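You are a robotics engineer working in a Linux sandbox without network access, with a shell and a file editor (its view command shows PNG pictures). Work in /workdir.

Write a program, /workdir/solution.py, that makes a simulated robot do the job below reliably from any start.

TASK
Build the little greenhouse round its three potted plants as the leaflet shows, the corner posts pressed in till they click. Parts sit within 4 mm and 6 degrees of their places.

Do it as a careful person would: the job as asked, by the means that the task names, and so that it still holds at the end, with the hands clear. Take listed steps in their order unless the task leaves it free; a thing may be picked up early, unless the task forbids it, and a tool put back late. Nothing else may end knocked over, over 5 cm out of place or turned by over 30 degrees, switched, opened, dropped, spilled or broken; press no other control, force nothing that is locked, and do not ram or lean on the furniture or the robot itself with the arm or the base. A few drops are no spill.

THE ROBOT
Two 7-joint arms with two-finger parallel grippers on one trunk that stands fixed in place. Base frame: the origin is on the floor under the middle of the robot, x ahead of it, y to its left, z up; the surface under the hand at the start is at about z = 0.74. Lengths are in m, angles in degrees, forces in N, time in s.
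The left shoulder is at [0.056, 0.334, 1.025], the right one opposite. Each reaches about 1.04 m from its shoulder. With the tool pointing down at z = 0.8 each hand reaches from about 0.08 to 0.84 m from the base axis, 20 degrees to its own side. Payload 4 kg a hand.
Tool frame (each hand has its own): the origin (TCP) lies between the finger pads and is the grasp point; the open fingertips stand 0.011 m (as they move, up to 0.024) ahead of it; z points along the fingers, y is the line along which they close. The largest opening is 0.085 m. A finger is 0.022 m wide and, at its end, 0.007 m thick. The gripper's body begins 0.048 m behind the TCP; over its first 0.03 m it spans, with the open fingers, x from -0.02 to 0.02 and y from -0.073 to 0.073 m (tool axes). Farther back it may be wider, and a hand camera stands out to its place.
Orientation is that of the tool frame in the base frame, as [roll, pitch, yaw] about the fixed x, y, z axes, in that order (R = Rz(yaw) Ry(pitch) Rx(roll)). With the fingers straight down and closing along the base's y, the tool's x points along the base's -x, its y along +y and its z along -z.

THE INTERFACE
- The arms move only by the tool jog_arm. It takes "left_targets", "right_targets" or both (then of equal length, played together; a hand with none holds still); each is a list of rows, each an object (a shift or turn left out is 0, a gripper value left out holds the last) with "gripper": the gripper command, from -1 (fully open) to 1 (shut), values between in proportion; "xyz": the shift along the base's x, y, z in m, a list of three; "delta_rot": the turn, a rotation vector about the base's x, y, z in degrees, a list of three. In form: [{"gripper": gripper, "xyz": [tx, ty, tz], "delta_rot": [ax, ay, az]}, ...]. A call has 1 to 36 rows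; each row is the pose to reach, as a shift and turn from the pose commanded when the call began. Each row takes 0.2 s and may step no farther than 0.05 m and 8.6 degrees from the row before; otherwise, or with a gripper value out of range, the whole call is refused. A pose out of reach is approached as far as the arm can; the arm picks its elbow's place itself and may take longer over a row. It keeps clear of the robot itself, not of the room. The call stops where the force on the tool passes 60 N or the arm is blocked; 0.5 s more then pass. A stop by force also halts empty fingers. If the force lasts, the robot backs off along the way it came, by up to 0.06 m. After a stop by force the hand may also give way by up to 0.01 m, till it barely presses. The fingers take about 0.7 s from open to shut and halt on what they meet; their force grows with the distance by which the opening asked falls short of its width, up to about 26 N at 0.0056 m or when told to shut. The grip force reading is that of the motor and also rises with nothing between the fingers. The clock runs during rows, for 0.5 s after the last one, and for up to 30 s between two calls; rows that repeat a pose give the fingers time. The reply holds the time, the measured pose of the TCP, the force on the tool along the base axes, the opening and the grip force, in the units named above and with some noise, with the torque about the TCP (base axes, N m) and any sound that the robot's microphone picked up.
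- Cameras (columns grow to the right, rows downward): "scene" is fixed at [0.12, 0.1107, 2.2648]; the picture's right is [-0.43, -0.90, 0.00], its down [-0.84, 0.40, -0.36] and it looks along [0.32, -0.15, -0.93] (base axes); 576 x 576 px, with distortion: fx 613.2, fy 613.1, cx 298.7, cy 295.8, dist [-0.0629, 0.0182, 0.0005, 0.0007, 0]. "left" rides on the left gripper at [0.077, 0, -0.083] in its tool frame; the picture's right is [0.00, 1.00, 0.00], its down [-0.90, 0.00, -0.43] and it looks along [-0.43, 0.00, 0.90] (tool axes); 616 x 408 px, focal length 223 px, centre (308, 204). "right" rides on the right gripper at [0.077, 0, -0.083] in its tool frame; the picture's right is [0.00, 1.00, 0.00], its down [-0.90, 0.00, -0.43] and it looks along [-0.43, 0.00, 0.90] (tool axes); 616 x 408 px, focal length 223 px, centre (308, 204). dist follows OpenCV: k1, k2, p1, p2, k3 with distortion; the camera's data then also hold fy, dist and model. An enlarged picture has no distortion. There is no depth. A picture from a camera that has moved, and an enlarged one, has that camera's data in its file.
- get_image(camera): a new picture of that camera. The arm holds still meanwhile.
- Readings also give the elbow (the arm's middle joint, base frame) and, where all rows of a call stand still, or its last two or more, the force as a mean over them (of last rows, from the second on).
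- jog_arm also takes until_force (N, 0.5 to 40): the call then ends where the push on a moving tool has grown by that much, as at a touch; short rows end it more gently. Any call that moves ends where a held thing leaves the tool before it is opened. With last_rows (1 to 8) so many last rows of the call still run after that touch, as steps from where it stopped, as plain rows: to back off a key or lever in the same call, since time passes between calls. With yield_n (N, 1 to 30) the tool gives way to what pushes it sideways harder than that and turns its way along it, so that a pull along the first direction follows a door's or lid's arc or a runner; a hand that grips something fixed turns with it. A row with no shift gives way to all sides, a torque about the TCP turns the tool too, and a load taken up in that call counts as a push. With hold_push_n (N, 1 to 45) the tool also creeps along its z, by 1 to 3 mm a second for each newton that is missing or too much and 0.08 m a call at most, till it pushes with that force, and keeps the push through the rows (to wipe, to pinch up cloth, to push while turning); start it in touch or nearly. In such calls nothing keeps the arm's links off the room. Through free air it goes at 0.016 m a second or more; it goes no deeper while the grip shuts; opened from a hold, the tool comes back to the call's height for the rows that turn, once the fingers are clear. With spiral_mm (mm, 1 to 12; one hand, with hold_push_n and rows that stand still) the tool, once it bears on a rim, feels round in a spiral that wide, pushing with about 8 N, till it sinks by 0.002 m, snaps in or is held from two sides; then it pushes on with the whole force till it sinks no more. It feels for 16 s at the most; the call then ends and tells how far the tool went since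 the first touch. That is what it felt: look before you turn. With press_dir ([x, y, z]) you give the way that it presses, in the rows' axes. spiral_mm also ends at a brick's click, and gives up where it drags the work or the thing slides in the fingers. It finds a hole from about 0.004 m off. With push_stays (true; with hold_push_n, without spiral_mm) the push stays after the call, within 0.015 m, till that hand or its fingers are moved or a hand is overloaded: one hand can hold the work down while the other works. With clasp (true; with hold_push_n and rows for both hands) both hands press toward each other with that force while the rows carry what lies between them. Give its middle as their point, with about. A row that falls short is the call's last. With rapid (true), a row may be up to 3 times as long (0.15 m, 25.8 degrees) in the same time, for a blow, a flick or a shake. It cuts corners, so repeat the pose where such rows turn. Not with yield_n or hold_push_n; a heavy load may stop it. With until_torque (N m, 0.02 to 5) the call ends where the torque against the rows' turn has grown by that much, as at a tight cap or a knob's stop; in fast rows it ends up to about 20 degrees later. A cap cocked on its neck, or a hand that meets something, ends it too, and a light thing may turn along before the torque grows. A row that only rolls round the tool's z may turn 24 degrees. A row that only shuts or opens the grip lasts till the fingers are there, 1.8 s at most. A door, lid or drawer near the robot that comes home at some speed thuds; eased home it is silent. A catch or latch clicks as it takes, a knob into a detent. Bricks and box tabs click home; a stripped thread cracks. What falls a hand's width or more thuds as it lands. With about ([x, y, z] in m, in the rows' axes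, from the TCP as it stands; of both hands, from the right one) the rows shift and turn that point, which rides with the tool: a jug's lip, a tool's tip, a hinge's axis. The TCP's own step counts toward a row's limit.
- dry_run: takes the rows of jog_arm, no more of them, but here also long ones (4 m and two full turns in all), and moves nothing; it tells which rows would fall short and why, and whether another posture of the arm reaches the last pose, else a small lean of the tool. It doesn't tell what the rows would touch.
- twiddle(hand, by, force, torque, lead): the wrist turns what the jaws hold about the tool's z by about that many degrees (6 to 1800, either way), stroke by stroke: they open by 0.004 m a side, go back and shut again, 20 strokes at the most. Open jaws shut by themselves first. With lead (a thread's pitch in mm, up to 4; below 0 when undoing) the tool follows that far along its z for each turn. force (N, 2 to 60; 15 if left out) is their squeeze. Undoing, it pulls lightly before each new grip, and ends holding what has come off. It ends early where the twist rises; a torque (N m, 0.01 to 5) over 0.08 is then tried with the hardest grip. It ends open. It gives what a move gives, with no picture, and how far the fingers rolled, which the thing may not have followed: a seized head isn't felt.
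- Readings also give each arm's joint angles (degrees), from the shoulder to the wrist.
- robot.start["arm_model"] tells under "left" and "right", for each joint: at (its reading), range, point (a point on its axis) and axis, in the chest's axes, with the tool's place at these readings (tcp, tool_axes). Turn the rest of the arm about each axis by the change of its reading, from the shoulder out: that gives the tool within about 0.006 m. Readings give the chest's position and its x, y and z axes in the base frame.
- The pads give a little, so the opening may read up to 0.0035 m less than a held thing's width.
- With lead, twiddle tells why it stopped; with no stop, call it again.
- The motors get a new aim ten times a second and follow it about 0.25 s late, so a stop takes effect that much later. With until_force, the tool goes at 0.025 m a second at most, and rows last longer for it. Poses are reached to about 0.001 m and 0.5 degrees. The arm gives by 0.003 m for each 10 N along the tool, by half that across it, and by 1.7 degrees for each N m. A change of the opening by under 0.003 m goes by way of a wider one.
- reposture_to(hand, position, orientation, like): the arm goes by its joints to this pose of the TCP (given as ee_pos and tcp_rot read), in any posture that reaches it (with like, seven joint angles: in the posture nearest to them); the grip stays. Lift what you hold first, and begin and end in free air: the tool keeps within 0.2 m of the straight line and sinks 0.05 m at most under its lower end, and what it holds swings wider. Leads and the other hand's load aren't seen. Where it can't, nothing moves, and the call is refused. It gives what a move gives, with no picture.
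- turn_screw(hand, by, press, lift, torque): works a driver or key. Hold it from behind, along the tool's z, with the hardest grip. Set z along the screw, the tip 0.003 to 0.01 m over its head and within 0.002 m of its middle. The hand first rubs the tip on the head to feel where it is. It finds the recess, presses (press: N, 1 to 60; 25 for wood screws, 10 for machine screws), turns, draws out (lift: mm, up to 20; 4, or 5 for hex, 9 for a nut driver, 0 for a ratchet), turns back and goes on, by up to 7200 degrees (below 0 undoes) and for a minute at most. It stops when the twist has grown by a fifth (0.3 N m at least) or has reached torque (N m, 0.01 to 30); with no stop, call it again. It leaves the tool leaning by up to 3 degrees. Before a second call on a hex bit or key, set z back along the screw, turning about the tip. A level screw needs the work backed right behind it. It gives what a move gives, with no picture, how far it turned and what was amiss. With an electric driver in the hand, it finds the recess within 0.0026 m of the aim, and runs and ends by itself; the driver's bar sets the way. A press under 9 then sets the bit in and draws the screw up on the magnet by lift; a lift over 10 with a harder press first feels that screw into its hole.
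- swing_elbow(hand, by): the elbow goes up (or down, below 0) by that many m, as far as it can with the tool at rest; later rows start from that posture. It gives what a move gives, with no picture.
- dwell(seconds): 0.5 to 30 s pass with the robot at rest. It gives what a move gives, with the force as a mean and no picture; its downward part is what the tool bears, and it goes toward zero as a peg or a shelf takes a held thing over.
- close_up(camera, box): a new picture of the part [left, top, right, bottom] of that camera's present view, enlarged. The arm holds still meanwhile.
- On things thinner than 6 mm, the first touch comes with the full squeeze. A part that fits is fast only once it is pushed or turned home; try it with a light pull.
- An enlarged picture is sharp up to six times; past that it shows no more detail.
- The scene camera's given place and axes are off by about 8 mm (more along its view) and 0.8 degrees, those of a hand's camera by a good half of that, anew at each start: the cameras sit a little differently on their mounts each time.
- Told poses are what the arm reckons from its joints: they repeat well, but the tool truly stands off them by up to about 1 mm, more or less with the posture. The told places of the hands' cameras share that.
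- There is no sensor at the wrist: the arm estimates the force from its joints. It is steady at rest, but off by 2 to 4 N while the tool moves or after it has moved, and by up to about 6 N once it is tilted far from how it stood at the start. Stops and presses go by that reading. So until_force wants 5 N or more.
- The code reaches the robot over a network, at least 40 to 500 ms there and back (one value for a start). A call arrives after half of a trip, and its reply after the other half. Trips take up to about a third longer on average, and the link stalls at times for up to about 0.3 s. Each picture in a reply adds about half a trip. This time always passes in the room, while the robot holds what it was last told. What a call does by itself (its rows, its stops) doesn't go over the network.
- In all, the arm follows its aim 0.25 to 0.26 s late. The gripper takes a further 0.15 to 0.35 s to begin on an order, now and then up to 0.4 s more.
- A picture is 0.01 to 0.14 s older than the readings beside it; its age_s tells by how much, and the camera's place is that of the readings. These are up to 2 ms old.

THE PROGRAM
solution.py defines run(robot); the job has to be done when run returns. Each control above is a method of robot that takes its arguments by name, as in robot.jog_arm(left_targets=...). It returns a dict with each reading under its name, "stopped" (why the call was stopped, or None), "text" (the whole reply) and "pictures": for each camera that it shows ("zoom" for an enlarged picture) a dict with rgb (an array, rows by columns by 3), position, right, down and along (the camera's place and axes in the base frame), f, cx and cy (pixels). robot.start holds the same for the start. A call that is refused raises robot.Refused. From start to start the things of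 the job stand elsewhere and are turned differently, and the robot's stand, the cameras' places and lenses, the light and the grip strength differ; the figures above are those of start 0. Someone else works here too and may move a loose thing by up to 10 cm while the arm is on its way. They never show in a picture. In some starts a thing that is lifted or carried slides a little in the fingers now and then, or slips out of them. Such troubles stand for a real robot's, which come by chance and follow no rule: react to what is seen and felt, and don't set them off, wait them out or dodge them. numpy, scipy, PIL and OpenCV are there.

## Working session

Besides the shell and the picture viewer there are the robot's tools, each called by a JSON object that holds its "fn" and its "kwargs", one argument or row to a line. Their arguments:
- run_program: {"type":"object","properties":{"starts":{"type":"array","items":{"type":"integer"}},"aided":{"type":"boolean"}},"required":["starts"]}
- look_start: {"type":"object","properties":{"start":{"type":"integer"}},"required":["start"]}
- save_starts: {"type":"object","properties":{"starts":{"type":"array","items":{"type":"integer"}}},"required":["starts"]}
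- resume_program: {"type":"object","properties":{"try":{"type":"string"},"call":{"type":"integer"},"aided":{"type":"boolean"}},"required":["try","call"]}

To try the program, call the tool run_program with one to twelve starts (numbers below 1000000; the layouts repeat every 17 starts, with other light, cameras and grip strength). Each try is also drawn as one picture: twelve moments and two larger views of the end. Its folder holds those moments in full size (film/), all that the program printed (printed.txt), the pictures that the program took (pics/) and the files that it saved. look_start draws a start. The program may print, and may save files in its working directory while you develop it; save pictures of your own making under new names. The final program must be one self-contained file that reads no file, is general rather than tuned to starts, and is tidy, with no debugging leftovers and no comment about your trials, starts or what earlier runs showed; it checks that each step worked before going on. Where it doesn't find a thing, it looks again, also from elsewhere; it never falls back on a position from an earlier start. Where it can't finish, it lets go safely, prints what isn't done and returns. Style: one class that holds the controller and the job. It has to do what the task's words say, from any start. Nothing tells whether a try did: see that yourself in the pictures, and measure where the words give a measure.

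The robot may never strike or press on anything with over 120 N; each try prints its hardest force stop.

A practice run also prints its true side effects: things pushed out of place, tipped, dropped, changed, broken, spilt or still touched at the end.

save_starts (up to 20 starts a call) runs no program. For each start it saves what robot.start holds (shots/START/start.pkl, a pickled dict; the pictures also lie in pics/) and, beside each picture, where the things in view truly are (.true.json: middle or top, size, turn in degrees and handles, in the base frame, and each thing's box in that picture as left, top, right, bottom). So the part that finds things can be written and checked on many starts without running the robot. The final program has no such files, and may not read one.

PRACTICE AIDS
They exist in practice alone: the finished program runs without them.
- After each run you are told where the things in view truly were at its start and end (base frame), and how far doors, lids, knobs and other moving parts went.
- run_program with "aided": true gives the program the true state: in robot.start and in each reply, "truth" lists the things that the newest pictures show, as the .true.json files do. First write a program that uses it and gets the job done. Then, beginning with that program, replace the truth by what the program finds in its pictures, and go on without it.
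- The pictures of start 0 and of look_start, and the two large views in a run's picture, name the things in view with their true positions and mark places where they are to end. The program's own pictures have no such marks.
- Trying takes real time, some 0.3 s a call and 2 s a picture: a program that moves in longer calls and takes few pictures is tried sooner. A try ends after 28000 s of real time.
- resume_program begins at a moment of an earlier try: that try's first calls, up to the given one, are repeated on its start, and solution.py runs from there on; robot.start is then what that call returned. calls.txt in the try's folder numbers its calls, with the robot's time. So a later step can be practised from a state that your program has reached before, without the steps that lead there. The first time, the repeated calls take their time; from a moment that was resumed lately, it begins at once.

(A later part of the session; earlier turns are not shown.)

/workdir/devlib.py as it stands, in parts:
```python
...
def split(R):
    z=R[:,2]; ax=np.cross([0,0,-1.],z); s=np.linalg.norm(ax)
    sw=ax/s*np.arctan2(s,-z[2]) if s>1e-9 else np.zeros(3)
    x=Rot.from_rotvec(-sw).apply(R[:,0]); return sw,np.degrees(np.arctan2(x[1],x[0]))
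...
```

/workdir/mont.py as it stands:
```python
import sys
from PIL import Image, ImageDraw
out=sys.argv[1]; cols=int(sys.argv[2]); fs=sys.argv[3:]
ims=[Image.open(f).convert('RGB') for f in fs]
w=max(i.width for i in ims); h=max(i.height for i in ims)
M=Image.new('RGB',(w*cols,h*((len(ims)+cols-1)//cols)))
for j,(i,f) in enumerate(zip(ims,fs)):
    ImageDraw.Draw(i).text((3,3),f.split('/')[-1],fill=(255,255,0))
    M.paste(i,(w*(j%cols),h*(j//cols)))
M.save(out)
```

{"fn": "run_program", "kwargs": {
  "starts": [300,301,302,303,304,305,306,307,308,309,310,316]
}}

```text
start 300: the program ran to its end; ended at 770 s after 490 calls; force stops 0; side effects: none; picture: runs/022_start300/film.png
truly, at the start (base frame, m): potted ruby houseleek middle [0.431, -0.379, 0.762], turned -4.0 degrees; potted white ghost plant middle [0.429, 0.024, 0.774], turned -146.0 degrees; potted golden sedum middle [0.385, -0.234, 0.783], turned 43.0 degrees; long wall pane middle [0.579, 0.38, 0.795], turned -90.0 degrees; long wall pane middle [0.629, 0.38, 0.795], turned -90.0 degrees; short wall pane middle [0.529, 0.45, 0.795], turned -90.0 degrees; short wall pane middle [0.529, 0.31, 0.795], turned -90.0 degrees; roof frame middle [0.626, -0.263, 0.771], turned 97.0 degrees; roof pane middle [0.465, 0.38, 0.766], turned -90.0 degrees; roof pane middle [0.51, -0.205, 0.766], turned -90.0 degrees; ridge cap middle [0.402, 0.38, 0.765], turned -90.0 degrees; corner post middle [0.683, 0.47, 0.809], turned -90.0 degrees; corner post middle [0.683, 0.41, 0.809], turned -90.0 degrees; corner post middle [0.683, 0.35, 0.809], turned -90.0 degrees; corner post middle [0.683, 0.29, 0.809], turned -90.0 degrees; greenhouse pane board middle [0.545, 0.38, 0.755],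 turned -90.0 degrees
truly, at the end (base frame, m): potted ruby houseleek middle [0.576, 0.145, 0.795], turned 102.0 degrees; potted white ghost plant middle [0.575, 0.085, 0.796], turned -86.0 degrees; potted golden sedum middle [0.575, 0.025, 0.796], turned 162.0 degrees; long wall pane middle [0.52, 0.085, 0.808], turned -90.0 degrees; long wall pane middle [0.63, 0.085, 0.808], turned -90.0 degrees; short wall pane middle [0.575, -0.015, 0.808], turned 0.0 degrees; short wall pane middle [0.575, 0.185, 0.808], turned 180.0 degrees; roof frame middle [0.575, 0.085, 0.879], turned -90.0 degrees; roof pane middle [0.537, 0.085, 0.887], turned -90.0 degrees; roof pane middle [0.613, 0.085, 0.887], turned -90.0 degrees; ridge cap middle [0.575, 0.085, 0.904], turned 90.0 degrees; corner post middle [0.52, 0.185, 0.806], turned -90.0 degrees; corner post middle [0.52, -0.015, 0.806], turned -90.0 degrees; corner post middle [0.63, 0.185, 0.806], turned -90.0 degrees; corner post middle [0.63, -0.015, 0.806], turned -90.0 degrees; greenhouse roof board middle [0.545, -0.205, 0.748], turned -90.0 degrees
The greenhouse is built.

start 301: the program ran to its end; ended at 858 s after 506 calls; force stops 0; side effects: none; picture: runs/022_start301/film.png
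truly, at the start (base frame, m): potted ruby houseleek middle [0.46, -0.173, 0.773], turned 148.0 degrees; potted white ghost plant middle [0.52, -0.302, 0.783], turned 54.0 degrees; potted golden sedum middle [0.576, -0.489, 0.762], turned 173.0 degrees; long wall pane middle [0.679, 0.28, 0.795], turned -90.0 degrees; long wall pane middle [0.729, 0.28, 0.795], turned -90.0 degrees; short wall pane middle [0.629, 0.35, 0.795], turned -90.0 degrees; short wall pane middle [0.629, 0.21, 0.795], turned -90.0 degrees; roof frame middle [0.747, -0.362, 0.771], turned 98.0 degrees; roof pane middle [0.565, 0.28, 0.766], turned -90.0 degrees; roof pane middle [0.61, -0.305, 0.766], turned -90.0 degrees; ridge cap middle [0.464, 0.348, 0.754], turned -88.0 degrees; corner post middle [0.783, 0.37, 0.809], turned -90.0 degrees; corner post middle [0.783, 0.31, 0.809], turned -90.0 degrees; corner post middle [0.783, 0.25, 0.809], turned -90.0 degrees; corner post middle [0.783, 0.19, 0.809], turned -90.0 degrees; greenhouse pane board middle [0.645, 0.28, 0.755], turned -90.0 degrees
truly, at the end (base frame, m): potted ruby houseleek middle [0.676, 0.044, 0.795], turned 146.0 degrees; potted white ghost plant middle [0.675, -0.015, 0.796], turned 144.0 degrees; potted golden sedum middle [0.675, -0.075, 0.796], turned -19.0 degrees; long wall pane middle [0.73, -0.016, 0.808], turned -90.0 degrees; long wall pane middle [0.62, -0.016, 0.808], turned -90.0 degrees; short wall pane middle [0.675, -0.116, 0.808], turned 180.0 degrees; short wall pane middle [0.675, 0.085, 0.808], turned 0.0 degrees; roof frame middle [0.675, -0.015, 0.879], turned -90.0 degrees; roof pane middle [0.713, -0.014, 0.887], turned -90.0 degrees; roof pane middle [0.637, -0.014, 0.887], turned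 -90.0 degrees; ridge cap middle [0.675, -0.014, 0.904], turned -90.0 degrees; corner post middle [0.73, 0.085, 0.806], turned -90.0 degrees; corner post middle [0.62, -0.115, 0.806], turned -90.0 degrees; corner post middle [0.62, 0.085, 0.806], turned -91.0 degrees; corner post middle [0.73, -0.115, 0.806], turned -90.0 degrees; greenhouse roof board middle [0.645, -0.305, 0.748], turned -90.0 degrees
potted ruby houseleek: it is not where it was expected
The greenhouse is built.

start 302: the program ran to its end; ended at 733 s after 465 calls; force stops 0; side effects: none; picture: runs/022_start302/film.png
truly, at the start (base frame, m): potted ruby houseleek middle [0.395, -0.374, 0.782], turned 140.0 degrees; potted white ghost plant middle [0.425, -0.068, 0.774], turned -116.0 degrees; potted golden sedum middle [0.492, -0.408, 0.774], turned -2.0 degrees; long wall pane middle [0.579, 0.33, 0.795], turned -90.0 degrees; long wall pane middle [0.629, 0.33, 0.795], turned -90.0 degrees; short wall pane middle [0.529, 0.4, 0.795], turned -90.0 degrees; short wall pane middle [0.529, 0.26, 0.795], turned -90.0 degrees; roof frame middle [0.635, -0.255, 0.771], turned -90.0 degrees; roof pane middle [0.465, 0.33, 0.766], turned -90.0 degrees; roof pane middle [0.441, -0.236, 0.758], turned 175.0 degrees; ridge cap middle [0.403, 0.106, 0.754], turned -62.0 degrees; corner post middle [0.683, 0.42, 0.809], turned -90.0 degrees; corner post middle [0.683, 0.36, 0.809], turned -90.0 degrees; corner post middle [0.683, 0.3, 0.809], turned -90.0 degrees; corner post middle [0.683, 0.24, 0.809], turned -90.0 degrees; greenhouse pane board middle [0.545, 0.33, 0.755], turned -90.0 degrees
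truly, at the end (base frame, m): potted ruby houseleek middle [0.575, 0.094, 0.795], turned -130.0 degrees; potted white ghost plant middle [0.575, 0.035, 0.796], turned -176.0 degrees; potted golden sedum middle [0.575, -0.025, 0.796], turned -3.0 degrees; long wall pane middle [0.63, 0.034, 0.808], turned -90.0 degrees; long wall pane middle [0.52, 0.034, 0.808], turned 90.0 degrees; short wall pane middle [0.576, -0.066, 0.808], turned 0.0 degrees; short wall pane middle [0.576, 0.135, 0.808], turned 180.0 degrees; roof frame middle [0.575, 0.035, 0.879], turned 90.0 degrees; roof pane middle [0.537, 0.034, 0.887], turned -90.0 degrees; roof pane middle [0.613, 0.035, 0.887], turned -90.0 degrees; ridge cap middle [0.575, 0.035, 0.904], turned 89.0 degrees; corner post middle [0.63, 0.135, 0.806], turned -90.0 degrees; corner post middle [0.52, 0.135, 0.806], turned -90.0 degrees; corner post middle [0.63, -0.065, 0.806], turned -90.0 degrees; corner post middle [0.52, -0.065, 0.806], turned -90.0 degrees; greenhouse roof board middle [0.545, -0.255, 0.748], turned -90.0 degrees
The greenhouse is built.

start 303: the program ran to its end; ended at 728 s after 463 calls; force stops 0; side effects: none; picture: runs/022_start303/film.png
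truly, at the start (base frame, m): potted ruby houseleek middle [0.465, -0.379, 0.773], turned -62.0 degrees; potted white ghost plant middle [0.449, 0.205, 0.774], turned 138.0 degrees; potted golden sedum middle [0.483, 0.074, 0.774], turned -26.0 degrees; long wall pane middle [0.629, 0.43, 0.795], turned -90.0 degrees; long wall pane middle [0.679, 0.43, 0.795], turned -90.0 degrees; short wall pane middle [0.579, 0.5, 0.795], turned -90.0 degrees; short wall pane middle [0.579, 0.36, 0.795], turned -90.0 degrees; roof frame middle [0.758, -0.207, 0.771], turned -161.0 degrees; roof pane middle [0.515, 0.43, 0.766], turned -90.0 degrees; roof pane middle [0.516, -0.076, 0.764], turned 171.0 degrees; ridge cap middle [0.452, 0.43, 0.765], turned -90.0 degrees; corner post middle [0.733, 0.52, 0.809], turned -90.0 degrees; corner post middle [0.733, 0.46, 0.809], turned -90.0 degrees; corner post middle [0.733, 0.4, 0.809], turned -90.0 degrees; corner post middle [0.733, 0.34, 0.809], turned -90.0 degrees; greenhouse roof board middle [0.607, -0.143, 0.748], turned -91.0 degrees
truly, at the end (base frame, m): potted ruby houseleek middle [0.624, 0.194, 0.795], turned 29.0 degrees; potted white ghost plant middle [0.625, 0.135, 0.796], turned 138.0 degrees; potted golden sedum middle [0.625, 0.075, 0.796], turned 34.0 degrees; long wall pane middle [0.679, 0.136, 0.808], turned 90.0 degrees; long wall pane middle [0.57, 0.135, 0.808], turned -90.0 degrees; short wall pane middle [0.625, 0.236, 0.808], turned -180.0 degrees; short wall pane middle [0.625, 0.036, 0.808], turned 1.0 degrees; roof frame middle [0.625, 0.135, 0.879], turned -90.0 degrees; roof pane middle [0.587, 0.135, 0.887], turned -90.0 degrees; roof pane middle [0.663, 0.134, 0.887], turned -90.0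 degrees; ridge cap middle [0.624, 0.135, 0.904], turned 90.0 degrees; corner post middle [0.68, 0.035, 0.806], turned -90.0 degrees; corner post middle [0.57, 0.035, 0.806], turned -90.0 degrees; corner post middle [0.569, 0.235, 0.806], turned -90.0 degrees; corner post middle [0.679, 0.235, 0.806], turned -90.0 degrees; greenhouse roof board middle [0.607, -0.143, 0.748], turned -91.0 degrees
The greenhouse is built.

start 304: the program ran to its end; ended at 726 s after 456 calls; force stops 0; side effects: none; picture: runs/022_start304/film.png
truly, at the start (base frame, m): potted ruby houseleek middle [0.524, -0.389, 0.773], turned 114.0 degrees; potted white ghost plant middle [0.464, 0.127, 0.774], turned 85.0 degrees; potted golden sedum middle [0.541, -0.289, 0.783], turned -114.0 degrees; long wall pane middle [0.679, 0.38, 0.795], turned -90.0 degrees; long wall pane middle [0.729, 0.38, 0.795], turned -90.0 degrees; short wall pane middle [0.629, 0.45, 0.795], turned -90.0 degrees; short wall pane middle [0.629, 0.31, 0.795], turned -90.0 degrees; roof frame middle [0.735, -0.205, 0.771], turned -90.0 degrees; roof pane middle [0.565, 0.38, 0.766], turned -90.0 degrees; roof pane middle [0.619, -0.278, 0.766], turned 93.0 degrees; ridge cap middle [0.502, 0.38, 0.765], turned -90.0 degrees; corner post middle [0.783, 0.47, 0.809], turned -90.0 degrees; corner post middle [0.783, 0.41, 0.809], turned -90.0 degrees; corner post middle [0.783, 0.35, 0.809], turned -90.0 degrees; corner post middle [0.783, 0.29, 0.809], turned -90.0 degrees; greenhouse roof board middle [0.645, -0.205, 0.748], turned -90.0 degrees
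truly, at the end (base frame, m): potted ruby houseleek middle [0.674, 0.145, 0.795], turned -158.0 degrees; potted white ghost plant middle [0.675, 0.085, 0.796], turned -5.0 degrees; potted golden sedum middle [0.675, 0.025, 0.796], turned -24.0 degrees; long wall pane middle [0.73, 0.085, 0.808], turned 90.0 degrees; long wall pane middle [0.62, 0.084, 0.808], turned 90.0 degrees; short wall pane middle [0.676, -0.015, 0.808], turned -180.0 degrees; short wall pane middle [0.676, 0.184, 0.808], turned 0.0 degrees; roof frame middle [0.674, 0.085, 0.879], turned -90.0 degrees; roof pane middle [0.712, 0.087, 0.887], turned -90.0 degrees; roof pane middle [0.636, 0.086, 0.887], turned 90.0 degrees; ridge cap middle [0.674, 0.085, 0.904], turned 90.0 degrees; corner post middle [0.73, -0.015, 0.806], turned -90.0 degrees; corner post middle [0.62, 0.185, 0.806], turned -90.0 degrees; corner post middle [0.73, 0.185, 0.806], turned -90.0 degrees; corner post middle [0.62, -0.015, 0.806], turned -90.0 degrees; greenhouse roof board middle [0.645, -0.205, 0.748], turned -90.0 degrees
The greenhouse is built.

start 305: the program ran to its end; ended at 1112 s after 692 calls; force stops 0; side effects: none; picture: runs/022_start305/film.png
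truly, at the start (base frame, m): potted ruby houseleek middle [0.539, -0.323, 0.782], turned -170.0 degrees; potted white ghost plant middle [0.509, 0.076, 0.774], turned 127.0 degrees; potted golden sedum middle [0.493, 0.0, 0.774], turned -98.0 degrees; long wall pane middle [0.679, 0.38, 0.795], turned -90.0 degrees; long wall pane middle [0.729, 0.38, 0.795], turned -90.0 degrees; short wall pane middle [0.629, 0.45, 0.795], turned -90.0 degrees; short wall pane middle [0.629, 0.31, 0.795], turned -90.0 degrees; roof frame middle [0.773, -0.233, 0.771], turned -94.0 degrees; roof pane middle [0.565, 0.38, 0.766], turned -90.0 degrees; roof pane middle [0.61, -0.205, 0.766], turned -90.0 degrees; ridge cap middle [0.502, 0.38, 0.765], turned -90.0 degrees; corner post middle [0.783, 0.47, 0.809], turned -90.0 degrees; corner post middle [0.783, 0.41, 0.809], turned -90.0 degrees; corner post middle [0.783, 0.35, 0.809], turned -90.0 degrees; corner post middle [0.783, 0.29, 0.809], turned -90.0 degrees; greenhouse roof board middle [0.645, -0.205, 0.748], turned -90.0 degrees
truly, at the end (base frame, m): potted ruby houseleek middle [0.675, 0.145, 0.795], turned -79.0 degrees; potted golden sedum middle [0.675, 0.025, 0.796], turned -158.0 degrees; long wall pane middle [0.73, 0.084, 0.808], turned -90.0 degrees; long wall pane middle [0.621, 0.085, 0.808], turned 90.0 degrees; short wall pane middle [0.676, -0.015, 0.808], turned 0.0 degrees; short wall pane middle [0.676, 0.185, 0.808], turned 180.0 degrees; roof frame middle [0.675, 0.085, 0.879], turned -90.0 degrees; roof pane middle [0.713, 0.087, 0.887], turned -90.0 degrees; roof pane middle [0.637, 0.086, 0.887], turned -90.0 degrees; ridge cap middle [0.556, 0.357, 0.764], turned -52.0 degrees; corner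 post middle [0.73, -0.015, 0.806], turned -90.0 degrees; corner post middle [0.62, 0.185, 0.806], turned -90.0 degrees; corner post middle [0.73, 0.185, 0.806], turned -89.0 degrees; corner post middle [0.62, -0.015, 0.806], turned -90.0 degrees; greenhouse roof board middle [0.645, -0.205, 0.748], turned -90.0 degrees
ridge cap: it is not where it was expected
ridge cap: the left arm could not change its posture
ridge cap: no hand can take it to its place
ridge cap: no hand can take it to its place
ridge cap: no hand can take it to its place
ridge cap: no hand can take it to its place
Not done: ridge cap

start 306: the program ran to its end; ended at 769 s after 455 calls; force stops 0; side effects: none; picture: runs/022_start306/film.png
truly, at the start (base frame, m): potted ruby houseleek middle [0.561, -0.459, 0.773], turned -71.0 degrees; potted white ghost plant middle [0.486, -0.224, 0.783], turned -126.0 degrees; potted golden sedum middle [0.528, -0.099, 0.774], turned -64.0 degrees; long wall pane middle [0.673, 0.286, 0.795], turned -90.0 degrees; long wall pane middle [0.723, 0.286, 0.795], turned -90.0 degrees; short wall pane middle [0.622, 0.356, 0.795], turned -90.0 degrees; short wall pane middle [0.623, 0.216, 0.795], turned -90.0 degrees; roof frame middle [0.779, -0.366, 0.771], turned -38.0 degrees; roof pane middle [0.552, 0.322, 0.766], turned -85.0 degrees; roof pane middle [0.61, -0.305, 0.766], turned -90.0 degrees; ridge cap middle [0.49, 0.053, 0.754], turned -88.0 degrees; corner post middle [0.777, 0.376, 0.809], turned -90.0 degrees; corner post middle [0.777, 0.316, 0.809], turned -90.0 degrees; corner post middle [0.777, 0.256, 0.809], turned -90.0 degrees; corner post middle [0.777, 0.196, 0.809], turned -90.0 degrees; greenhouse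 pane board middle [0.639, 0.286, 0.755], turned -90.0 degrees
truly, at the end (base frame, m): potted ruby houseleek middle [0.676, 0.045, 0.795], turned -41.0 degrees; potted white ghost plant middle [0.675, -0.015, 0.796], turned -36.0 degrees; potted golden sedum middle [0.675, -0.075, 0.796], turned -124.0 degrees; long wall pane middle [0.731, -0.015, 0.808], turned -90.0 degrees; long wall pane middle [0.62, -0.015, 0.808], turned -90.0 degrees; short wall pane middle [0.676, 0.085, 0.808], turned 0.0 degrees; short wall pane middle [0.676, -0.115, 0.808], turned 0.0 degrees; roof frame middle [0.675, -0.015, 0.879], turned 90.0 degrees; roof pane middle [0.713, -0.016, 0.887], turned -90.0 degrees; roof pane middle [0.637, -0.015, 0.887], turned -90.0 degrees; ridge cap middle [0.675, -0.014, 0.904], turned -90.0 degrees; corner post middle [0.62, -0.115, 0.806], turned -90.0 degrees; corner post middle [0.73, 0.085, 0.806], turned -90.0 degrees; corner post middle [0.62, 0.085, 0.806], turned -90.0 degrees; corner post middle [0.73, -0.115, 0.806], turned -90.0 degrees; greenhouse roof board middle [0.645, -0.305, 0.748], turned -90.0 degrees
The greenhouse is built.

start 307: the program ran to its end; ended at 871 s after 458 calls; force stops 0; side effects: none; picture: runs/022_start307/film.png
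truly, at the start (base frame, m): potted ruby houseleek middle [0.475, -0.277, 0.782], turned -129.0 degrees; potted white ghost plant middle [0.46, -0.128, 0.762], turned -142.0 degrees; potted golden sedum middle [0.53, -0.454, 0.774], turned -144.0 degrees; long wall pane middle [0.629, 0.28, 0.795], turned -90.0 degrees; long wall pane middle [0.679, 0.28, 0.795], turned -90.0 degrees; short wall pane middle [0.579, 0.35, 0.795], turned -90.0 degrees; short wall pane middle [0.579, 0.21, 0.795], turned -90.0 degrees; roof frame middle [0.694, -0.282, 0.771], turned 93.0 degrees; roof pane middle [0.515, 0.28, 0.766], turned -90.0 degrees; roof pane middle [0.448, -0.466, 0.756], turned 87.0 degrees; ridge cap middle [0.452, 0.28, 0.765], turned -90.0 degrees; corner post middle [0.733, 0.37, 0.809], turned -90.0 degrees; corner post middle [0.733, 0.31, 0.809], turned -90.0 degrees; corner post middle [0.733, 0.25, 0.809], turned -90.0 degrees; corner post middle [0.733, 0.19, 0.809], turned -90.0 degrees; greenhouse roof board middle [0.595, -0.305, 0.748], turned -90.0 degrees
truly, at the end (base frame, m): potted ruby houseleek middle [0.625, 0.045, 0.795], turned -69.0 degrees; potted white ghost plant middle [0.626, -0.016, 0.796], turned -103.0 degrees; potted golden sedum middle [0.625, -0.075, 0.796], turned 126.0 degrees; long wall pane middle [0.57, -0.015, 0.808], turned -90.0 degrees; long wall pane middle [0.679, -0.016, 0.808], turned -90.0 degrees; short wall pane middle [0.626, 0.084, 0.808], turned 0.0 degrees; short wall pane middle [0.625, -0.116, 0.808], turned 0.0 degrees; roof frame middle [0.625, -0.015, 0.879], turned -90.0 degrees; roof pane middle [0.587, -0.015, 0.887], turned -90.0 degrees; roof pane middle [0.663, -0.013, 0.887], turned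 -90.0 degrees; ridge cap middle [0.625, -0.014, 0.904], turned -90.0 degrees; corner post middle [0.57, -0.115, 0.806], turned -90.0 degrees; corner post middle [0.68, 0.085, 0.806], turned -90.0 degrees; corner post middle [0.57, 0.085, 0.806], turned -89.0 degrees; corner post middle [0.68, -0.115, 0.806], turned -90.0 degrees; greenhouse roof board middle [0.595, -0.305, 0.748], turned -90.0 degrees
The greenhouse is built.

start 308: the program ran to its end; ended at 730 s after 459 calls; force stops 0; side effects: none; picture: runs/022_start308/film.png
truly, at the start (base frame, m): potted ruby houseleek middle [0.362, -0.147, 0.773], turned 16.0 degrees; potted white ghost plant middle [0.446, -0.096, 0.774], turned 68.0 degrees; potted golden sedum middle [0.382, -0.3, 0.783], turned 3.0 degrees; long wall pane middle [0.576, 0.294, 0.795], turned -93.0 degrees; long wall pane middle [0.626, 0.292, 0.795], turned -93.0 degrees; short wall pane middle [0.53, 0.367, 0.795], turned -93.0 degrees; short wall pane middle [0.523, 0.227, 0.795], turned -93.0 degrees; roof frame middle [0.686, -0.388, 0.77], turned -79.0 degrees; roof pane middle [0.45, 0.337, 0.764], turned 86.0 degrees; roof pane middle [0.51, -0.305, 0.766], turned -90.0 degrees; ridge cap middle [0.349, 0.127, 0.754], turned -90.0 degrees; corner post middle [0.685, 0.379, 0.809], turned -93.0 degrees; corner post middle [0.682, 0.319, 0.809], turned -93.0 degrees; corner post middle [0.679, 0.259, 0.809], turned -93.0 degrees; corner post middle [0.676, 0.199, 0.809], turned -93.0 degrees; greenhouse pane board middle [0.543, 0.296, 0.755], turned -93.0 degrees
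truly, at the end (base frame, m): potted ruby houseleek middle [0.575, 0.046, 0.795], turned 16.0 degrees; potted white ghost plant middle [0.575, -0.015, 0.796], turned 9.0 degrees; potted golden sedum middle [0.574, -0.075, 0.796], turned 34.0 degrees; long wall pane middle [0.631, -0.015, 0.808], turned 90.0 degrees; long wall pane middle [0.52, -0.016, 0.808], turned 90.0 degrees; short wall pane middle [0.575, -0.116, 0.808], turned -180.0 degrees; short wall pane middle [0.576, 0.085, 0.808], turned -180.0 degrees; roof frame middle [0.575, -0.015, 0.879], turned 90.0 degrees; roof pane middle [0.613, -0.013, 0.887], turned 90.0 degrees; roof pane middle [0.537, -0.014, 0.887], turned -90.0 degrees; ridge cap middle [0.575, -0.014, 0.904], turned -90.0 degrees; corner post middle [0.63, 0.085, 0.806], turned -90.0 degrees; corner post middle [0.63, -0.115, 0.806], turned -90.0 degrees; corner post middle [0.52, 0.085, 0.806], turned -90.0 degrees; corner post middle [0.52, -0.115, 0.806], turned -90.0 degrees; greenhouse roof board middle [0.545, -0.305, 0.748], turned -90.0 degrees
The greenhouse is built.

start 309: the program ran to its end; ended at 701 s after 451 calls; force stops 0; side effects: none; picture: runs/022_start309/film.png
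truly, at the start (base frame, m): potted ruby houseleek middle [0.525, -0.358, 0.773], turned -78.0 degrees; potted white ghost plant middle [0.48, 0.029, 0.774], turned -93.0 degrees; potted golden sedum middle [0.443, -0.183, 0.783], turned 104.0 degrees; long wall pane middle [0.629, 0.38, 0.795], turned -90.0 degrees; long wall pane middle [0.679, 0.38, 0.795], turned -90.0 degrees; short wall pane middle [0.579, 0.45, 0.795], turned -90.0 degrees; short wall pane middle [0.579, 0.31, 0.795], turned -90.0 degrees; roof frame middle [0.734, -0.276, 0.771], turned 169.0 degrees; roof pane middle [0.515, 0.38, 0.766], turned -90.0 degrees; roof pane middle [0.56, -0.205, 0.766], turned -90.0 degrees; ridge cap middle [0.451, 0.312, 0.765], turned -98.0 degrees; corner post middle [0.733, 0.47, 0.809], turned -90.0 degrees; corner post middle [0.733, 0.41, 0.809], turned -90.0 degrees; corner post middle [0.733, 0.35, 0.809], turned -90.0 degrees; corner post middle [0.733, 0.29, 0.809], turned -90.0 degrees; greenhouse roof board middle [0.595, -0.205, 0.748], turned -90.0 degrees
truly, at the end (base frame, m): potted ruby houseleek middle [0.625, 0.145, 0.795], turned -17.0 degrees; potted white ghost plant middle [0.625, 0.085, 0.796], turned -158.0 degrees; potted golden sedum middle [0.625, 0.025, 0.796], turned -166.0 degrees; long wall pane middle [0.57, 0.084, 0.808], turned 90.0 degrees; long wall pane middle [0.681, 0.085, 0.808], turned -90.0 degrees; short wall pane middle [0.626, 0.185, 0.808], turned -180.0 degrees; short wall pane middle [0.626, -0.015, 0.808], turned -1.0 degrees; roof frame middle [0.625, 0.085, 0.879], turned -90.0 degrees; roof pane middle [0.663, 0.085, 0.887], turned -90.0 degrees; roof pane middle [0.587, 0.085, 0.887], turned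 -90.0 degrees; ridge cap middle [0.624, 0.085, 0.904], turned 90.0 degrees; corner post middle [0.68, -0.015, 0.806], turned -90.0 degrees; corner post middle [0.57, 0.185, 0.806], turned -90.0 degrees; corner post middle [0.57, -0.015, 0.806], turned -90.0 degrees; corner post middle [0.68, 0.185, 0.806], turned -90.0 degrees; greenhouse roof board middle [0.595, -0.205, 0.748], turned -90.0 degrees
The greenhouse is built.

start 310: the program ran to its end; ended at 745 s after 455 calls; force stops 0; side effects: none; picture: runs/022_start310/film.png
truly, at the start (base frame, m): potted ruby houseleek middle [0.443, -0.279, 0.782], turned 128.0 degrees; potted white ghost plant middle [0.474, 0.0, 0.774], turned 48.0 degrees; potted golden sedum middle [0.474, -0.094, 0.774], turned 6.0 degrees; long wall pane middle [0.629, 0.28, 0.795], turned -90.0 degrees; long wall pane middle [0.679, 0.28, 0.795], turned -90.0 degrees; short wall pane middle [0.579, 0.35, 0.795], turned -90.0 degrees; short wall pane middle [0.579, 0.21, 0.795], turned -90.0 degrees; roof frame middle [0.672, -0.366, 0.771], turned 85.0 degrees; roof pane middle [0.515, 0.28, 0.766], turned -90.0 degrees; roof pane middle [0.56, -0.305, 0.766], turned -90.0 degrees; ridge cap middle [0.452, 0.28, 0.765], turned -90.0 degrees; corner post middle [0.733, 0.37, 0.809], turned -90.0 degrees; corner post middle [0.733, 0.31, 0.809], turned -90.0 degrees; corner post middle [0.733, 0.25, 0.809], turned -90.0 degrees; corner post middle [0.733, 0.19, 0.809], turned -90.0 degrees; slate base middle [0.625, -0.015, 0.756], turned -90.0 degrees
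truly, at the end (base frame, m): potted ruby houseleek middle [0.625, 0.045, 0.795], turned -172.0 degrees; potted white ghost plant middle [0.624, -0.016, 0.796], turned 108.0 degrees; potted golden sedum middle [0.625, -0.075, 0.796], turned -54.0 degrees; long wall pane middle [0.571, -0.016, 0.808], turned 90.0 degrees; long wall pane middle [0.68, -0.016, 0.808], turned 90.0 degrees; short wall pane middle [0.625, -0.116, 0.808], turned 0.0 degrees; short wall pane middle [0.626, 0.085, 0.808], turned 0.0 degrees; roof frame middle [0.625, -0.015, 0.879], turned 90.0 degrees; roof pane middle [0.663, -0.016, 0.887], turned -90.0 degrees; roof pane middle [0.587, -0.014, 0.887], turned -90.0 degrees; ridge cap middle [0.625, -0.014, 0.904], turned -91.0 degrees; corner post middle [0.57, -0.115, 0.806], turned -90.0 degrees; corner post middle [0.57, 0.085, 0.806], turned -90.0 degrees; corner post middle [0.68, 0.085, 0.806], turned -90.0 degrees; corner post middle [0.68, -0.115, 0.806], turned -90.0 degrees; greenhouse roof board middle [0.595, -0.305, 0.748], turned -90.0 degrees
The greenhouse is built.

start 316: the program ran to its end; ended at 841 s after 488 calls; force stops 0; side effects: none; picture: runs/022_start316/film.png
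truly, at the start (base frame, m): potted ruby houseleek middle [0.485, -0.389, 0.762], turned 167.0 degrees; potted white ghost plant middle [0.759, -0.013, 0.774], turned -166.0 degrees; potted golden sedum middle [0.659, -0.141, 0.783], turned -75.0 degrees; long wall pane middle [0.629, 0.38, 0.795], turned -90.0 degrees; long wall pane middle [0.679, 0.38, 0.795], turned -90.0 degrees; short wall pane middle [0.579, 0.45, 0.795], turned -90.0 degrees; short wall pane middle [0.579, 0.31, 0.795], turned -90.0 degrees; roof frame middle [0.752, -0.281, 0.771], turned -162.0 degrees; roof pane middle [0.515, 0.38, 0.766], turned -90.0 degrees; roof pane middle [0.499, -0.19, 0.758], turned -88.0 degrees; ridge cap middle [0.422, 0.253, 0.751], turned -77.0 degrees; corner post middle [0.733, 0.47, 0.809], turned -90.0 degrees; corner post middle [0.733, 0.41, 0.809], turned -90.0 degrees; corner post middle [0.733, 0.35, 0.809], turned -90.0 degrees; corner post middle [0.733, 0.29, 0.809], turned -90.0 degrees; greenhouse pane board middle [0.595, 0.38, 0.755], turned -90.0 degrees
truly, at the end (base frame, m): potted ruby houseleek middle [0.626, 0.145, 0.795], turned -147.0 degrees; potted white ghost plant middle [0.625, 0.085, 0.796], turned -107.0 degrees; potted golden sedum middle [0.626, 0.026, 0.796], turned -17.0 degrees; long wall pane middle [0.68, 0.085, 0.808], turned 90.0 degrees; long wall pane middle [0.57, 0.086, 0.808], turned -90.0 degrees; short wall pane middle [0.625, 0.185, 0.808], turned 180.0 degrees; short wall pane middle [0.625, -0.015, 0.808], turned -180.0 degrees; roof frame middle [0.625, 0.085, 0.879], turned -90.0 degrees; roof pane middle [0.587, 0.086, 0.887], turned -90.0 degrees; roof pane middle [0.664, 0.086, 0.887], turned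 -90.0 degrees; ridge cap middle [0.626, 0.085, 0.904], turned 90.0 degrees; corner post middle [0.68, 0.185, 0.806], turned -90.0 degrees; corner post middle [0.57, 0.185, 0.806], turned -90.0 degrees; corner post middle [0.57, -0.015, 0.806], turned -91.0 degrees; corner post middle [0.68, -0.015, 0.806], turned -90.0 degrees; greenhouse roof board middle [0.622, -0.204, 0.748], turned -89.0 degrees
The greenhouse is built.
```

```bash
cd /workdir && cp solution.py bak/solution022.py && ls runs/022_start305 runs/022_start305/film && cat runs/022_start305/printed.txt && sed -n '415,560p' runs/022_start305/calls.txt | cut -c1-200
```

```text
runs/022_start305:
calls.txt
film
film.png
pics
printed.txt
solution.py

runs/022_start305/film:
00_0s.png
01_39s.png
02_89s.png
03_123s.png
04_186s.png
05_262s.png
06_367s.png
07_517s.png
08_708s.png
09_840s.png
10_985s.png
11_1112s.png
ridge cap: it is not where it was expected
ridge cap: the left arm could not change its posture
ridge cap: no hand can take it to its place
ridge cap: no hand can take it to its place
ridge cap: no hand can take it to its place
ridge cap: no hand can take it to its place
Not done: ridge cap
415 690.3 s jog_arm
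416 690.5 s close_up
417 692.1 s jog_arm
418 693.0 s jog_arm
419 693.2 s close_up
420 695.5 s jog_arm
421 696.4 s jog_arm
422 696.6 s close_up
423 701.4 s jog_arm
424 706.3 s jog_arm
425 708.4 s jog_arm
426 709.3 s jog_arm
427 709.5 s close_up
428 710.9 s jog_arm
429 714.5 s jog_arm
430 715.6 s jog_arm
431 715.9 s close_up
432 718.0 s jog_arm
433 723.5 s jog_arm
434 724.4 s jog_arm
435 724.5 s close_up
436 725.5 s jog_arm
437 725.7 s close_up
438 728.0 s jog_arm
439 728.9 s jog_arm
440 729.1 s close_up
441 730.1 s jog_arm
442 730.3 s close_up
443 733.2 s jog_arm
444 740.1 s reposture_to
445 742.0 s jog_arm
446 742.8 s jog_arm
447 743.0 s close_up
448 744.0 s jog_arm
449 744.1 s close_up
450 746.1 s jog_arm
451 747.0 s jog_arm
452 747.2 s close_up
453 748.2 s jog_arm
454 748.3 s close_up
455 750.8 s jog_arm
456 751.6 s jog_arm
457 751.9 s close_up
458 752.8 s jog_arm
459 753.0 s close_up
460 756.2 s jog_arm
461 757.9 s jog_arm
462 758.1 s close_up
463 759.2 s jog_arm
464 759.4 s close_up
465 765.4 s jog_arm
466 766.3 s jog_arm
467 766.5 s close_up
468 768.9 s jog_arm
469 769.8 s jog_arm
470 770.0 s close_up
471 772.6 s jog_arm
472 773.5 s jog_arm
473 773.8 s close_up
474 780.3 s jog_arm
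475 781.8 s jog_arm
476 784.3 s reposture_to
477 798.3 s reposture_to
478 799.6 s jog_arm
479 800.5 s jog_arm
480 800.6 s close_up
481 802.1 s jog_arm
482 805.4 s jog_arm
483 806.3 s jog_arm
484 806.5 s close_up
485 807.5 s jog_arm
486 808.8 s jog_arm
487 810.7 s jog_arm
488 813.3 s jog_arm
489 815.0 s jog_arm
490 817.8 s jog_arm
491 823.6 s jog_arm
492 828.0 s jog_arm
493 828.9 s jog_arm
494 829.0 s close_up
495 830.0 s jog_arm
496 830.2 s close_up
497 834.4 s jog_arm
498 835.3 s jog_arm
499 835.5 s close_up
500 836.4 s jog_arm
501 836.6 s close_up
502 839.6 s jog_arm
503 840.5 s jog_arm
504 840.7 s close_up
505 841.7 s jog_arm
506 841.9 s close_up
507 844.5 s jog_arm
508 846.1 s jog_arm
509 846.3 s close_up
510 847.3 s jog_arm
511 847.5 s close_up
512 849.2 s jog_arm
513 850.1 s jog_arm
514 850.3 s close_up
515 851.3 s jog_arm
516 851.5 s close_up
517 853.8 s jog_arm
518 854.7 s jog_arm
519 854.9 s close_up
520 855.9 s jog_arm
521 856.1 s close_up
522 861.3 s jog_arm
523 862.2 s jog_arm
524 862.4 s close_up
525 866.7 s jog_arm
526 867.5 s jog_arm
527 867.7 s close_up
528 872.2 s jog_arm
529 873.1 s jog_arm
530 873.3 s close_up
531 888.4 s jog_arm
532 889.3 s jog_arm
533 889.5 s close_up
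534 892.0 s jog_arm
535 892.9 s jog_arm
536 893.1 s close_up
537 896.3 s jog_arm
538 897.2 s jog_arm
539 897.4 s close_up
540 900.1 s jog_arm
541 904.4 s jog_arm
542 905.5 s jog_arm
543 905.7 s close_up
544 906.7 s jog_arm
545 906.9 s close_up
546 910.7 s jog_arm
547 911.5 s jog_arm
548 911.7 s close_up
549 912.7 s jog_arm
550 912.9 s close_up
551 915.0 s jog_arm
552 916.0 s jog_arm
553 916.1 s close_up
554 917.2 s jog_arm
555 917.4 s close_up
556 919.0 s jog_arm
557 919.9 s jog_arm
558 920.2 s close_up
559 921.2 s jog_arm
560 921.4 s close_up
```

View /workdir/runs/022_start305/film.png

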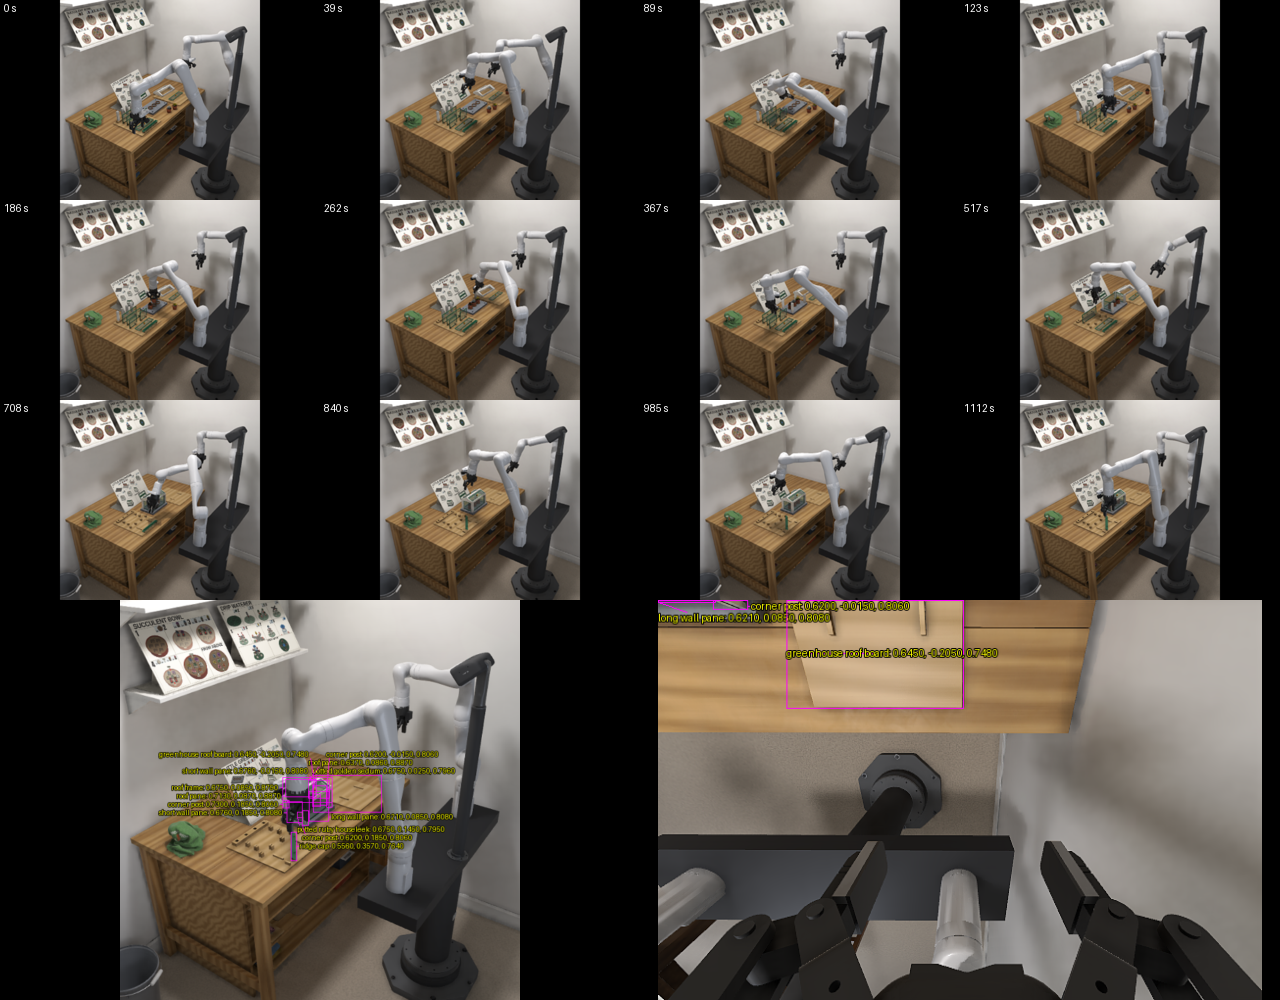

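```bash
cd /workdir && cat pic.py; cat devtail.py | head -120; ls runs/022_start305/pics | sed -n '1,5p'; ls runs/022_start305/pics | wc -l
```

```text
import sys,glob,pickle,subprocess
run=sys.argv[1]; start,log=pickle.load(open(f'runs/{run}/log.pkl','rb'))
calls=[i+1 for i,(n,k,r) in enumerate(log) if n=='close_up']; F=dict(zip(calls,sorted(glob.glob(f'runs/{run}/pics/*_zoom.png'),key=lambda f:int(f.split('/')[-1].split('_')[0]))))
subprocess.run(['python3','mont.py','v/a.png','3' if len(sys.argv)>6 else '2']+[F[int(c)] for c in sys.argv[2:]])


# ---- dev
import pickle,time,builtins
_out=open('dev.txt','w')
def dprint(*a): builtins.print(*a,file=_out,flush=True)
class Rec:
    def __init__(s,robot): s._r=robot; s.start=robot.start; s.Refused=robot.Refused; s.log=[]; s.t0=time.time()
    def __getattr__(s,name):
        def call(**kw):
            try: r=getattr(s._r,name)(**kw)
            except s.Refused as e: s.log.append((name,kw,str(e))); dprint('  REFUSED',name,e); raise
            s.log.append((name,kw,{**r,'pictures':{k:{a:b for a,b in p.items() if a!='rgb'} for k,p in r['pictures'].items()}}))
            x=[l for l in r['text'].split('\n') if not l.startswith(('left_','right_','chest','time_s')) and 'joints allow' not in l and 'stops so far' not in l] if name!='close_up' else []
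            if x or name not in('jog_arm','close_up'): dprint(f'  #{len(s.log)} t={r.get("time_s")}',name,x)
            return r
        return call
    def save(s): pickle.dump((s.start,s.log),open('log.pkl','wb')); dprint('real time',round(time.time()-s.t0))
_K={'potted ruby houseleek':'pot','potted white ghost plant':'pot','potted golden sedum':'pot','long wall pane':'long pane','short wall pane':'short pane','roof frame':'frame','roof pane':'roof pane','ridge cap':'cap','corner post':'post','slate base':'base'}
np.set_printoptions(precision=1,suppress=True,linewidth=200)
_S=np.array([1000]*3+[57.3]*3)
_fit_pose=fit_pose
_fits=[]
def fit_pose(shape,guess,views,sigma,blockers=()):
    f=_fit_pose(shape,guess,views,sigma,blockers); f.guess=guess; _fits.append(f); del _fits[:-12]; return f
class Dev(Greenhouse):
    def tag(s): return f'#{len(s.robot.log)} t={s.reading["time_s"]:.0f}'
    def find_wall(s): super().find_wall(); dprint(s.tag(),'survey wall',s.wall)
    def examine(s,part):
        before=part.pose
        try: super().examine(part)
        finally:
            n=len(s.robot.log); V=[i+1 for i in range(n) if s.robot.log[i][0]=='close_up'][-3:]
            s.robot.cases.append(dict(who='examine',kind=part.kind,guess=before,calls=V,others=[(p.kind,p.pose,p.placed) for p in s.parts if p is not part],mounts={h:(x.mount,x.gain) for h,x in s.hands.items()}))
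            dprint(s.tag(),'survey examine',part.kind,[(round(tilt(f.pose)),round(f.quality*100),round(f.agreement*100)) for f in _fits[-1-len(KINDS[part.kind].alike):]],s.err(part,Record(truth=[t for i in V for t in s.robot.log[i-1][2].get('truth') or []])))
    def look(s,hand,points,margin=.015,lenience=.45):
        v=super().look(hand,points,margin,lenience); v.call=len(s.robot.log); v.truth=s.robot.log[-1][2].get('truth'); v.track=offset(s.hands[hand].goal,v.tool)*_S; return v
    def err(s,part,view):
        T=view.truth or []
        if isinstance(T,dict): T=[t for x in T.values() for t in x]
        c=s.shapes[part.kind].corners; m=carry(part.pose,(c.min(0)+c.max(0))/2)
        t=min([t for t in T if _K.get(t['name'])==part.kind],key=lambda t:np.linalg.norm(m-t['centre']),default=None)
        if not t: return ''
        per=360/KINDS[part.kind].turns
        return f"err {(m-t['centre'])*1000} yaw {(heading(part.pose)-t['yaw']+per/2)%per-per/2 if part.kind!='pot' else 0:.1f} tilt {tilt(part.pose):.1f}/{t['tilt']}"
    def measure(s,part,views,sigma,yaws=(0,)):
        before=part.pose; who=sys._getframe(1).f_code.co_name
        s.robot.cases.append(dict(who=who,kind=part.kind,guess=before,sigma=sigma,yaws=yaws,calls=[v.call for v in views],others=[(p.kind,p.pose,p.placed) for p in s.parts if p is not part],mounts={h:(x.mount,x.gain) for h,x in s.hands.items()}))
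        try: super().measure(part,views,sigma,yaws)
        finally: dprint(f'  {who} #{views[-1].call} n{len(views)} q {max(f.quality for f in _fits[-len(yaws):]):.2f} step {offset(before,part.pose)*_S} {s.err(part,views[-1])} track {views[-1].track}')
    def measure_hold(s,views):
        view=views[0]; st=s.hands[view.hand]; part=st.load; before=part.pose
        for f in _fits[-len(views):]: dprint(f'    site q {f.quality:.2f} {offset(f.guess,f.pose)*_S}')
        s.robot.cases.append(dict(who='aim',kind=part.kind,guess=before,sigma=None,yaws=None,calls=[v.call for v in views],cameras=[v.camera for v in views],others=[(p.kind,p.pose,p.placed) for p in s.parts if p is not part],mounts={h:(x.mount,x.gain) for h,x in s.hands.items()}))
        try: super().measure_hold(views)
        finally: dprint(f'  aim #{view.call} n{len(views)} q {max(f.quality for f in _fits[-7:]):.2f} step {offset(before,part.pose)*_S} {s.err(part,view)} track {view.track} qs',[round(f.agreement*100) for f in _fits[-7:]])
    def plan(s,seat):
        p=super().plan(seat); dprint(f'{s.tag()} {seat.name}: {p.hand} cost {p.cost:.1f} lean {tilt(p.way.grasp@DOWN):.0f} yaw {swing_and_yaw(p.start@p.way.swing@p.way.grasp)[1]:.0f}>{swing_and_yaw(p.end@p.way.grasp)[1]:.0f}{f" SKEW {tilt(p.way.swing):.0f}" if tilt(p.way.swing)>1 else ""} from {p.start[:3,3]*1000} {"" if p.final else "STAGE"}'); return p
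    def take(s,hand,part,way):
        try: super().take(hand,part,way)
        finally:
            if tilt(way.swing)>1: dprint('  SCOOP',[(r[hand+'_finger_gap'],r[hand+'_wrist_force'],r['stopped']) for n,k,r in s.robot.log[-5:] if n=='jog_arm' and isinstance(r,dict)])
    def sight(s,hand,seat,points):
        s.seen=super().sight(hand,seat,points); return s.seen
    def inspect(s,hand,seat,part,place):
        try: super().inspect(hand,seat,part,place)
        finally:
            m=pose(s.shapes[part.kind].corners.mean(0)); V=s.seen[0]
            dprint(f'  inspect #{V[0].call} {part.kind} n{len(V)} q',[round(f.quality*100) for f in _fits[-2:]],'a',[round(f.agreement*100) for f in _fits[-2:]],'off',offset(s.seen[1]@place@m,part.pose@m)*_S,s.err(part,V[0]))
    def press(s,hand,home,kind):
        r=super().press(hand,home,kind); dprint(f'    rest {(s.tool(hand)-home)[:3,3]*1000} F {s.reading[hand+"_wrist_force"]} {s.sounds} {"" if r else "FAILED"}'); return r
    def survey(s):
        super().survey(); dprint(s.tag(),'survey',' '.join(f'{p.kind}{(p.pose[:3,3]*1000).round().astype(int)}' for p in s.parts if not p.placed))
    def recover(s,seat): dprint(s.tag(),"SETBACK",sys.exc_info()[1]); super().recover(seat)
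import sys
def run(robot):
    robot=Rec(robot); robot.cases=[]
    try: Dev(robot).build()
    finally: robot.save(); pickle.dump(robot.cases,open('cases.pkl','wb'))
000_left.json
000_left.png
000_right.json
000_right.png
000_scene.json
394
```

```bash
cd /workdir && python3 pic.py 022_start305 416 419 422 435 467 470 473 480 484 524 527 530 2>&1 | tail -3
```

```text
    run=sys.argv[1]; start,log=pickle.load(open(f'runs/{run}/log.pkl','rb'))
                                           ~~~~^^^^^^^^^^^^^^^^^^^^^^^^^^^^
FileNotFoundError: [Errno 2] No such file or directory: 'runs/022_start305/log.pkl'
```

```bash
cd /workdir && cat > pic2.py <<'E'
import sys,glob,subprocess
run=sys.argv[1]
calls=[int(l.split()[0]) for l in open(f'runs/{run}/calls.txt') if 'close_up' in l]
F=dict(zip(calls,sorted(glob.glob(f'runs/{run}/pics/*_zoom.png'),key=lambda f:int(f.split('/')[-1].split('_')[0]))))
subprocess.run(['python3','mont.py','v/a.png','3' if len(sys.argv)>6 else '2']+[F[int(c)] for c in sys.argv[2:]])
E
python3 pic2.py 022_start305 416 419 422 435 467 470 473 480 484 524 527 530; sed -n '395,416p' runs/022_start305/calls.txt
```

```text
395 660.8 s jog_arm
396 661.7 s jog_arm
397 662.0 s close_up
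398 663.0 s jog_arm
399 664.7 s jog_arm
400 666.6 s jog_arm
401 671.2 s jog_arm
402 672.1 s jog_arm
403 672.3 s close_up
404 673.7 s jog_arm
405 674.6 s jog_arm
406 674.8 s close_up
407 676.0 s jog_arm
408 679.2 s jog_arm
409 680.7 s jog_arm
410 682.7 s jog_arm
411 683.5 s jog_arm
412 684.4 s jog_arm
413 684.6 s close_up
414 689.4 s jog_arm
415 690.3 s jog_arm
416 690.5 s close_up
```

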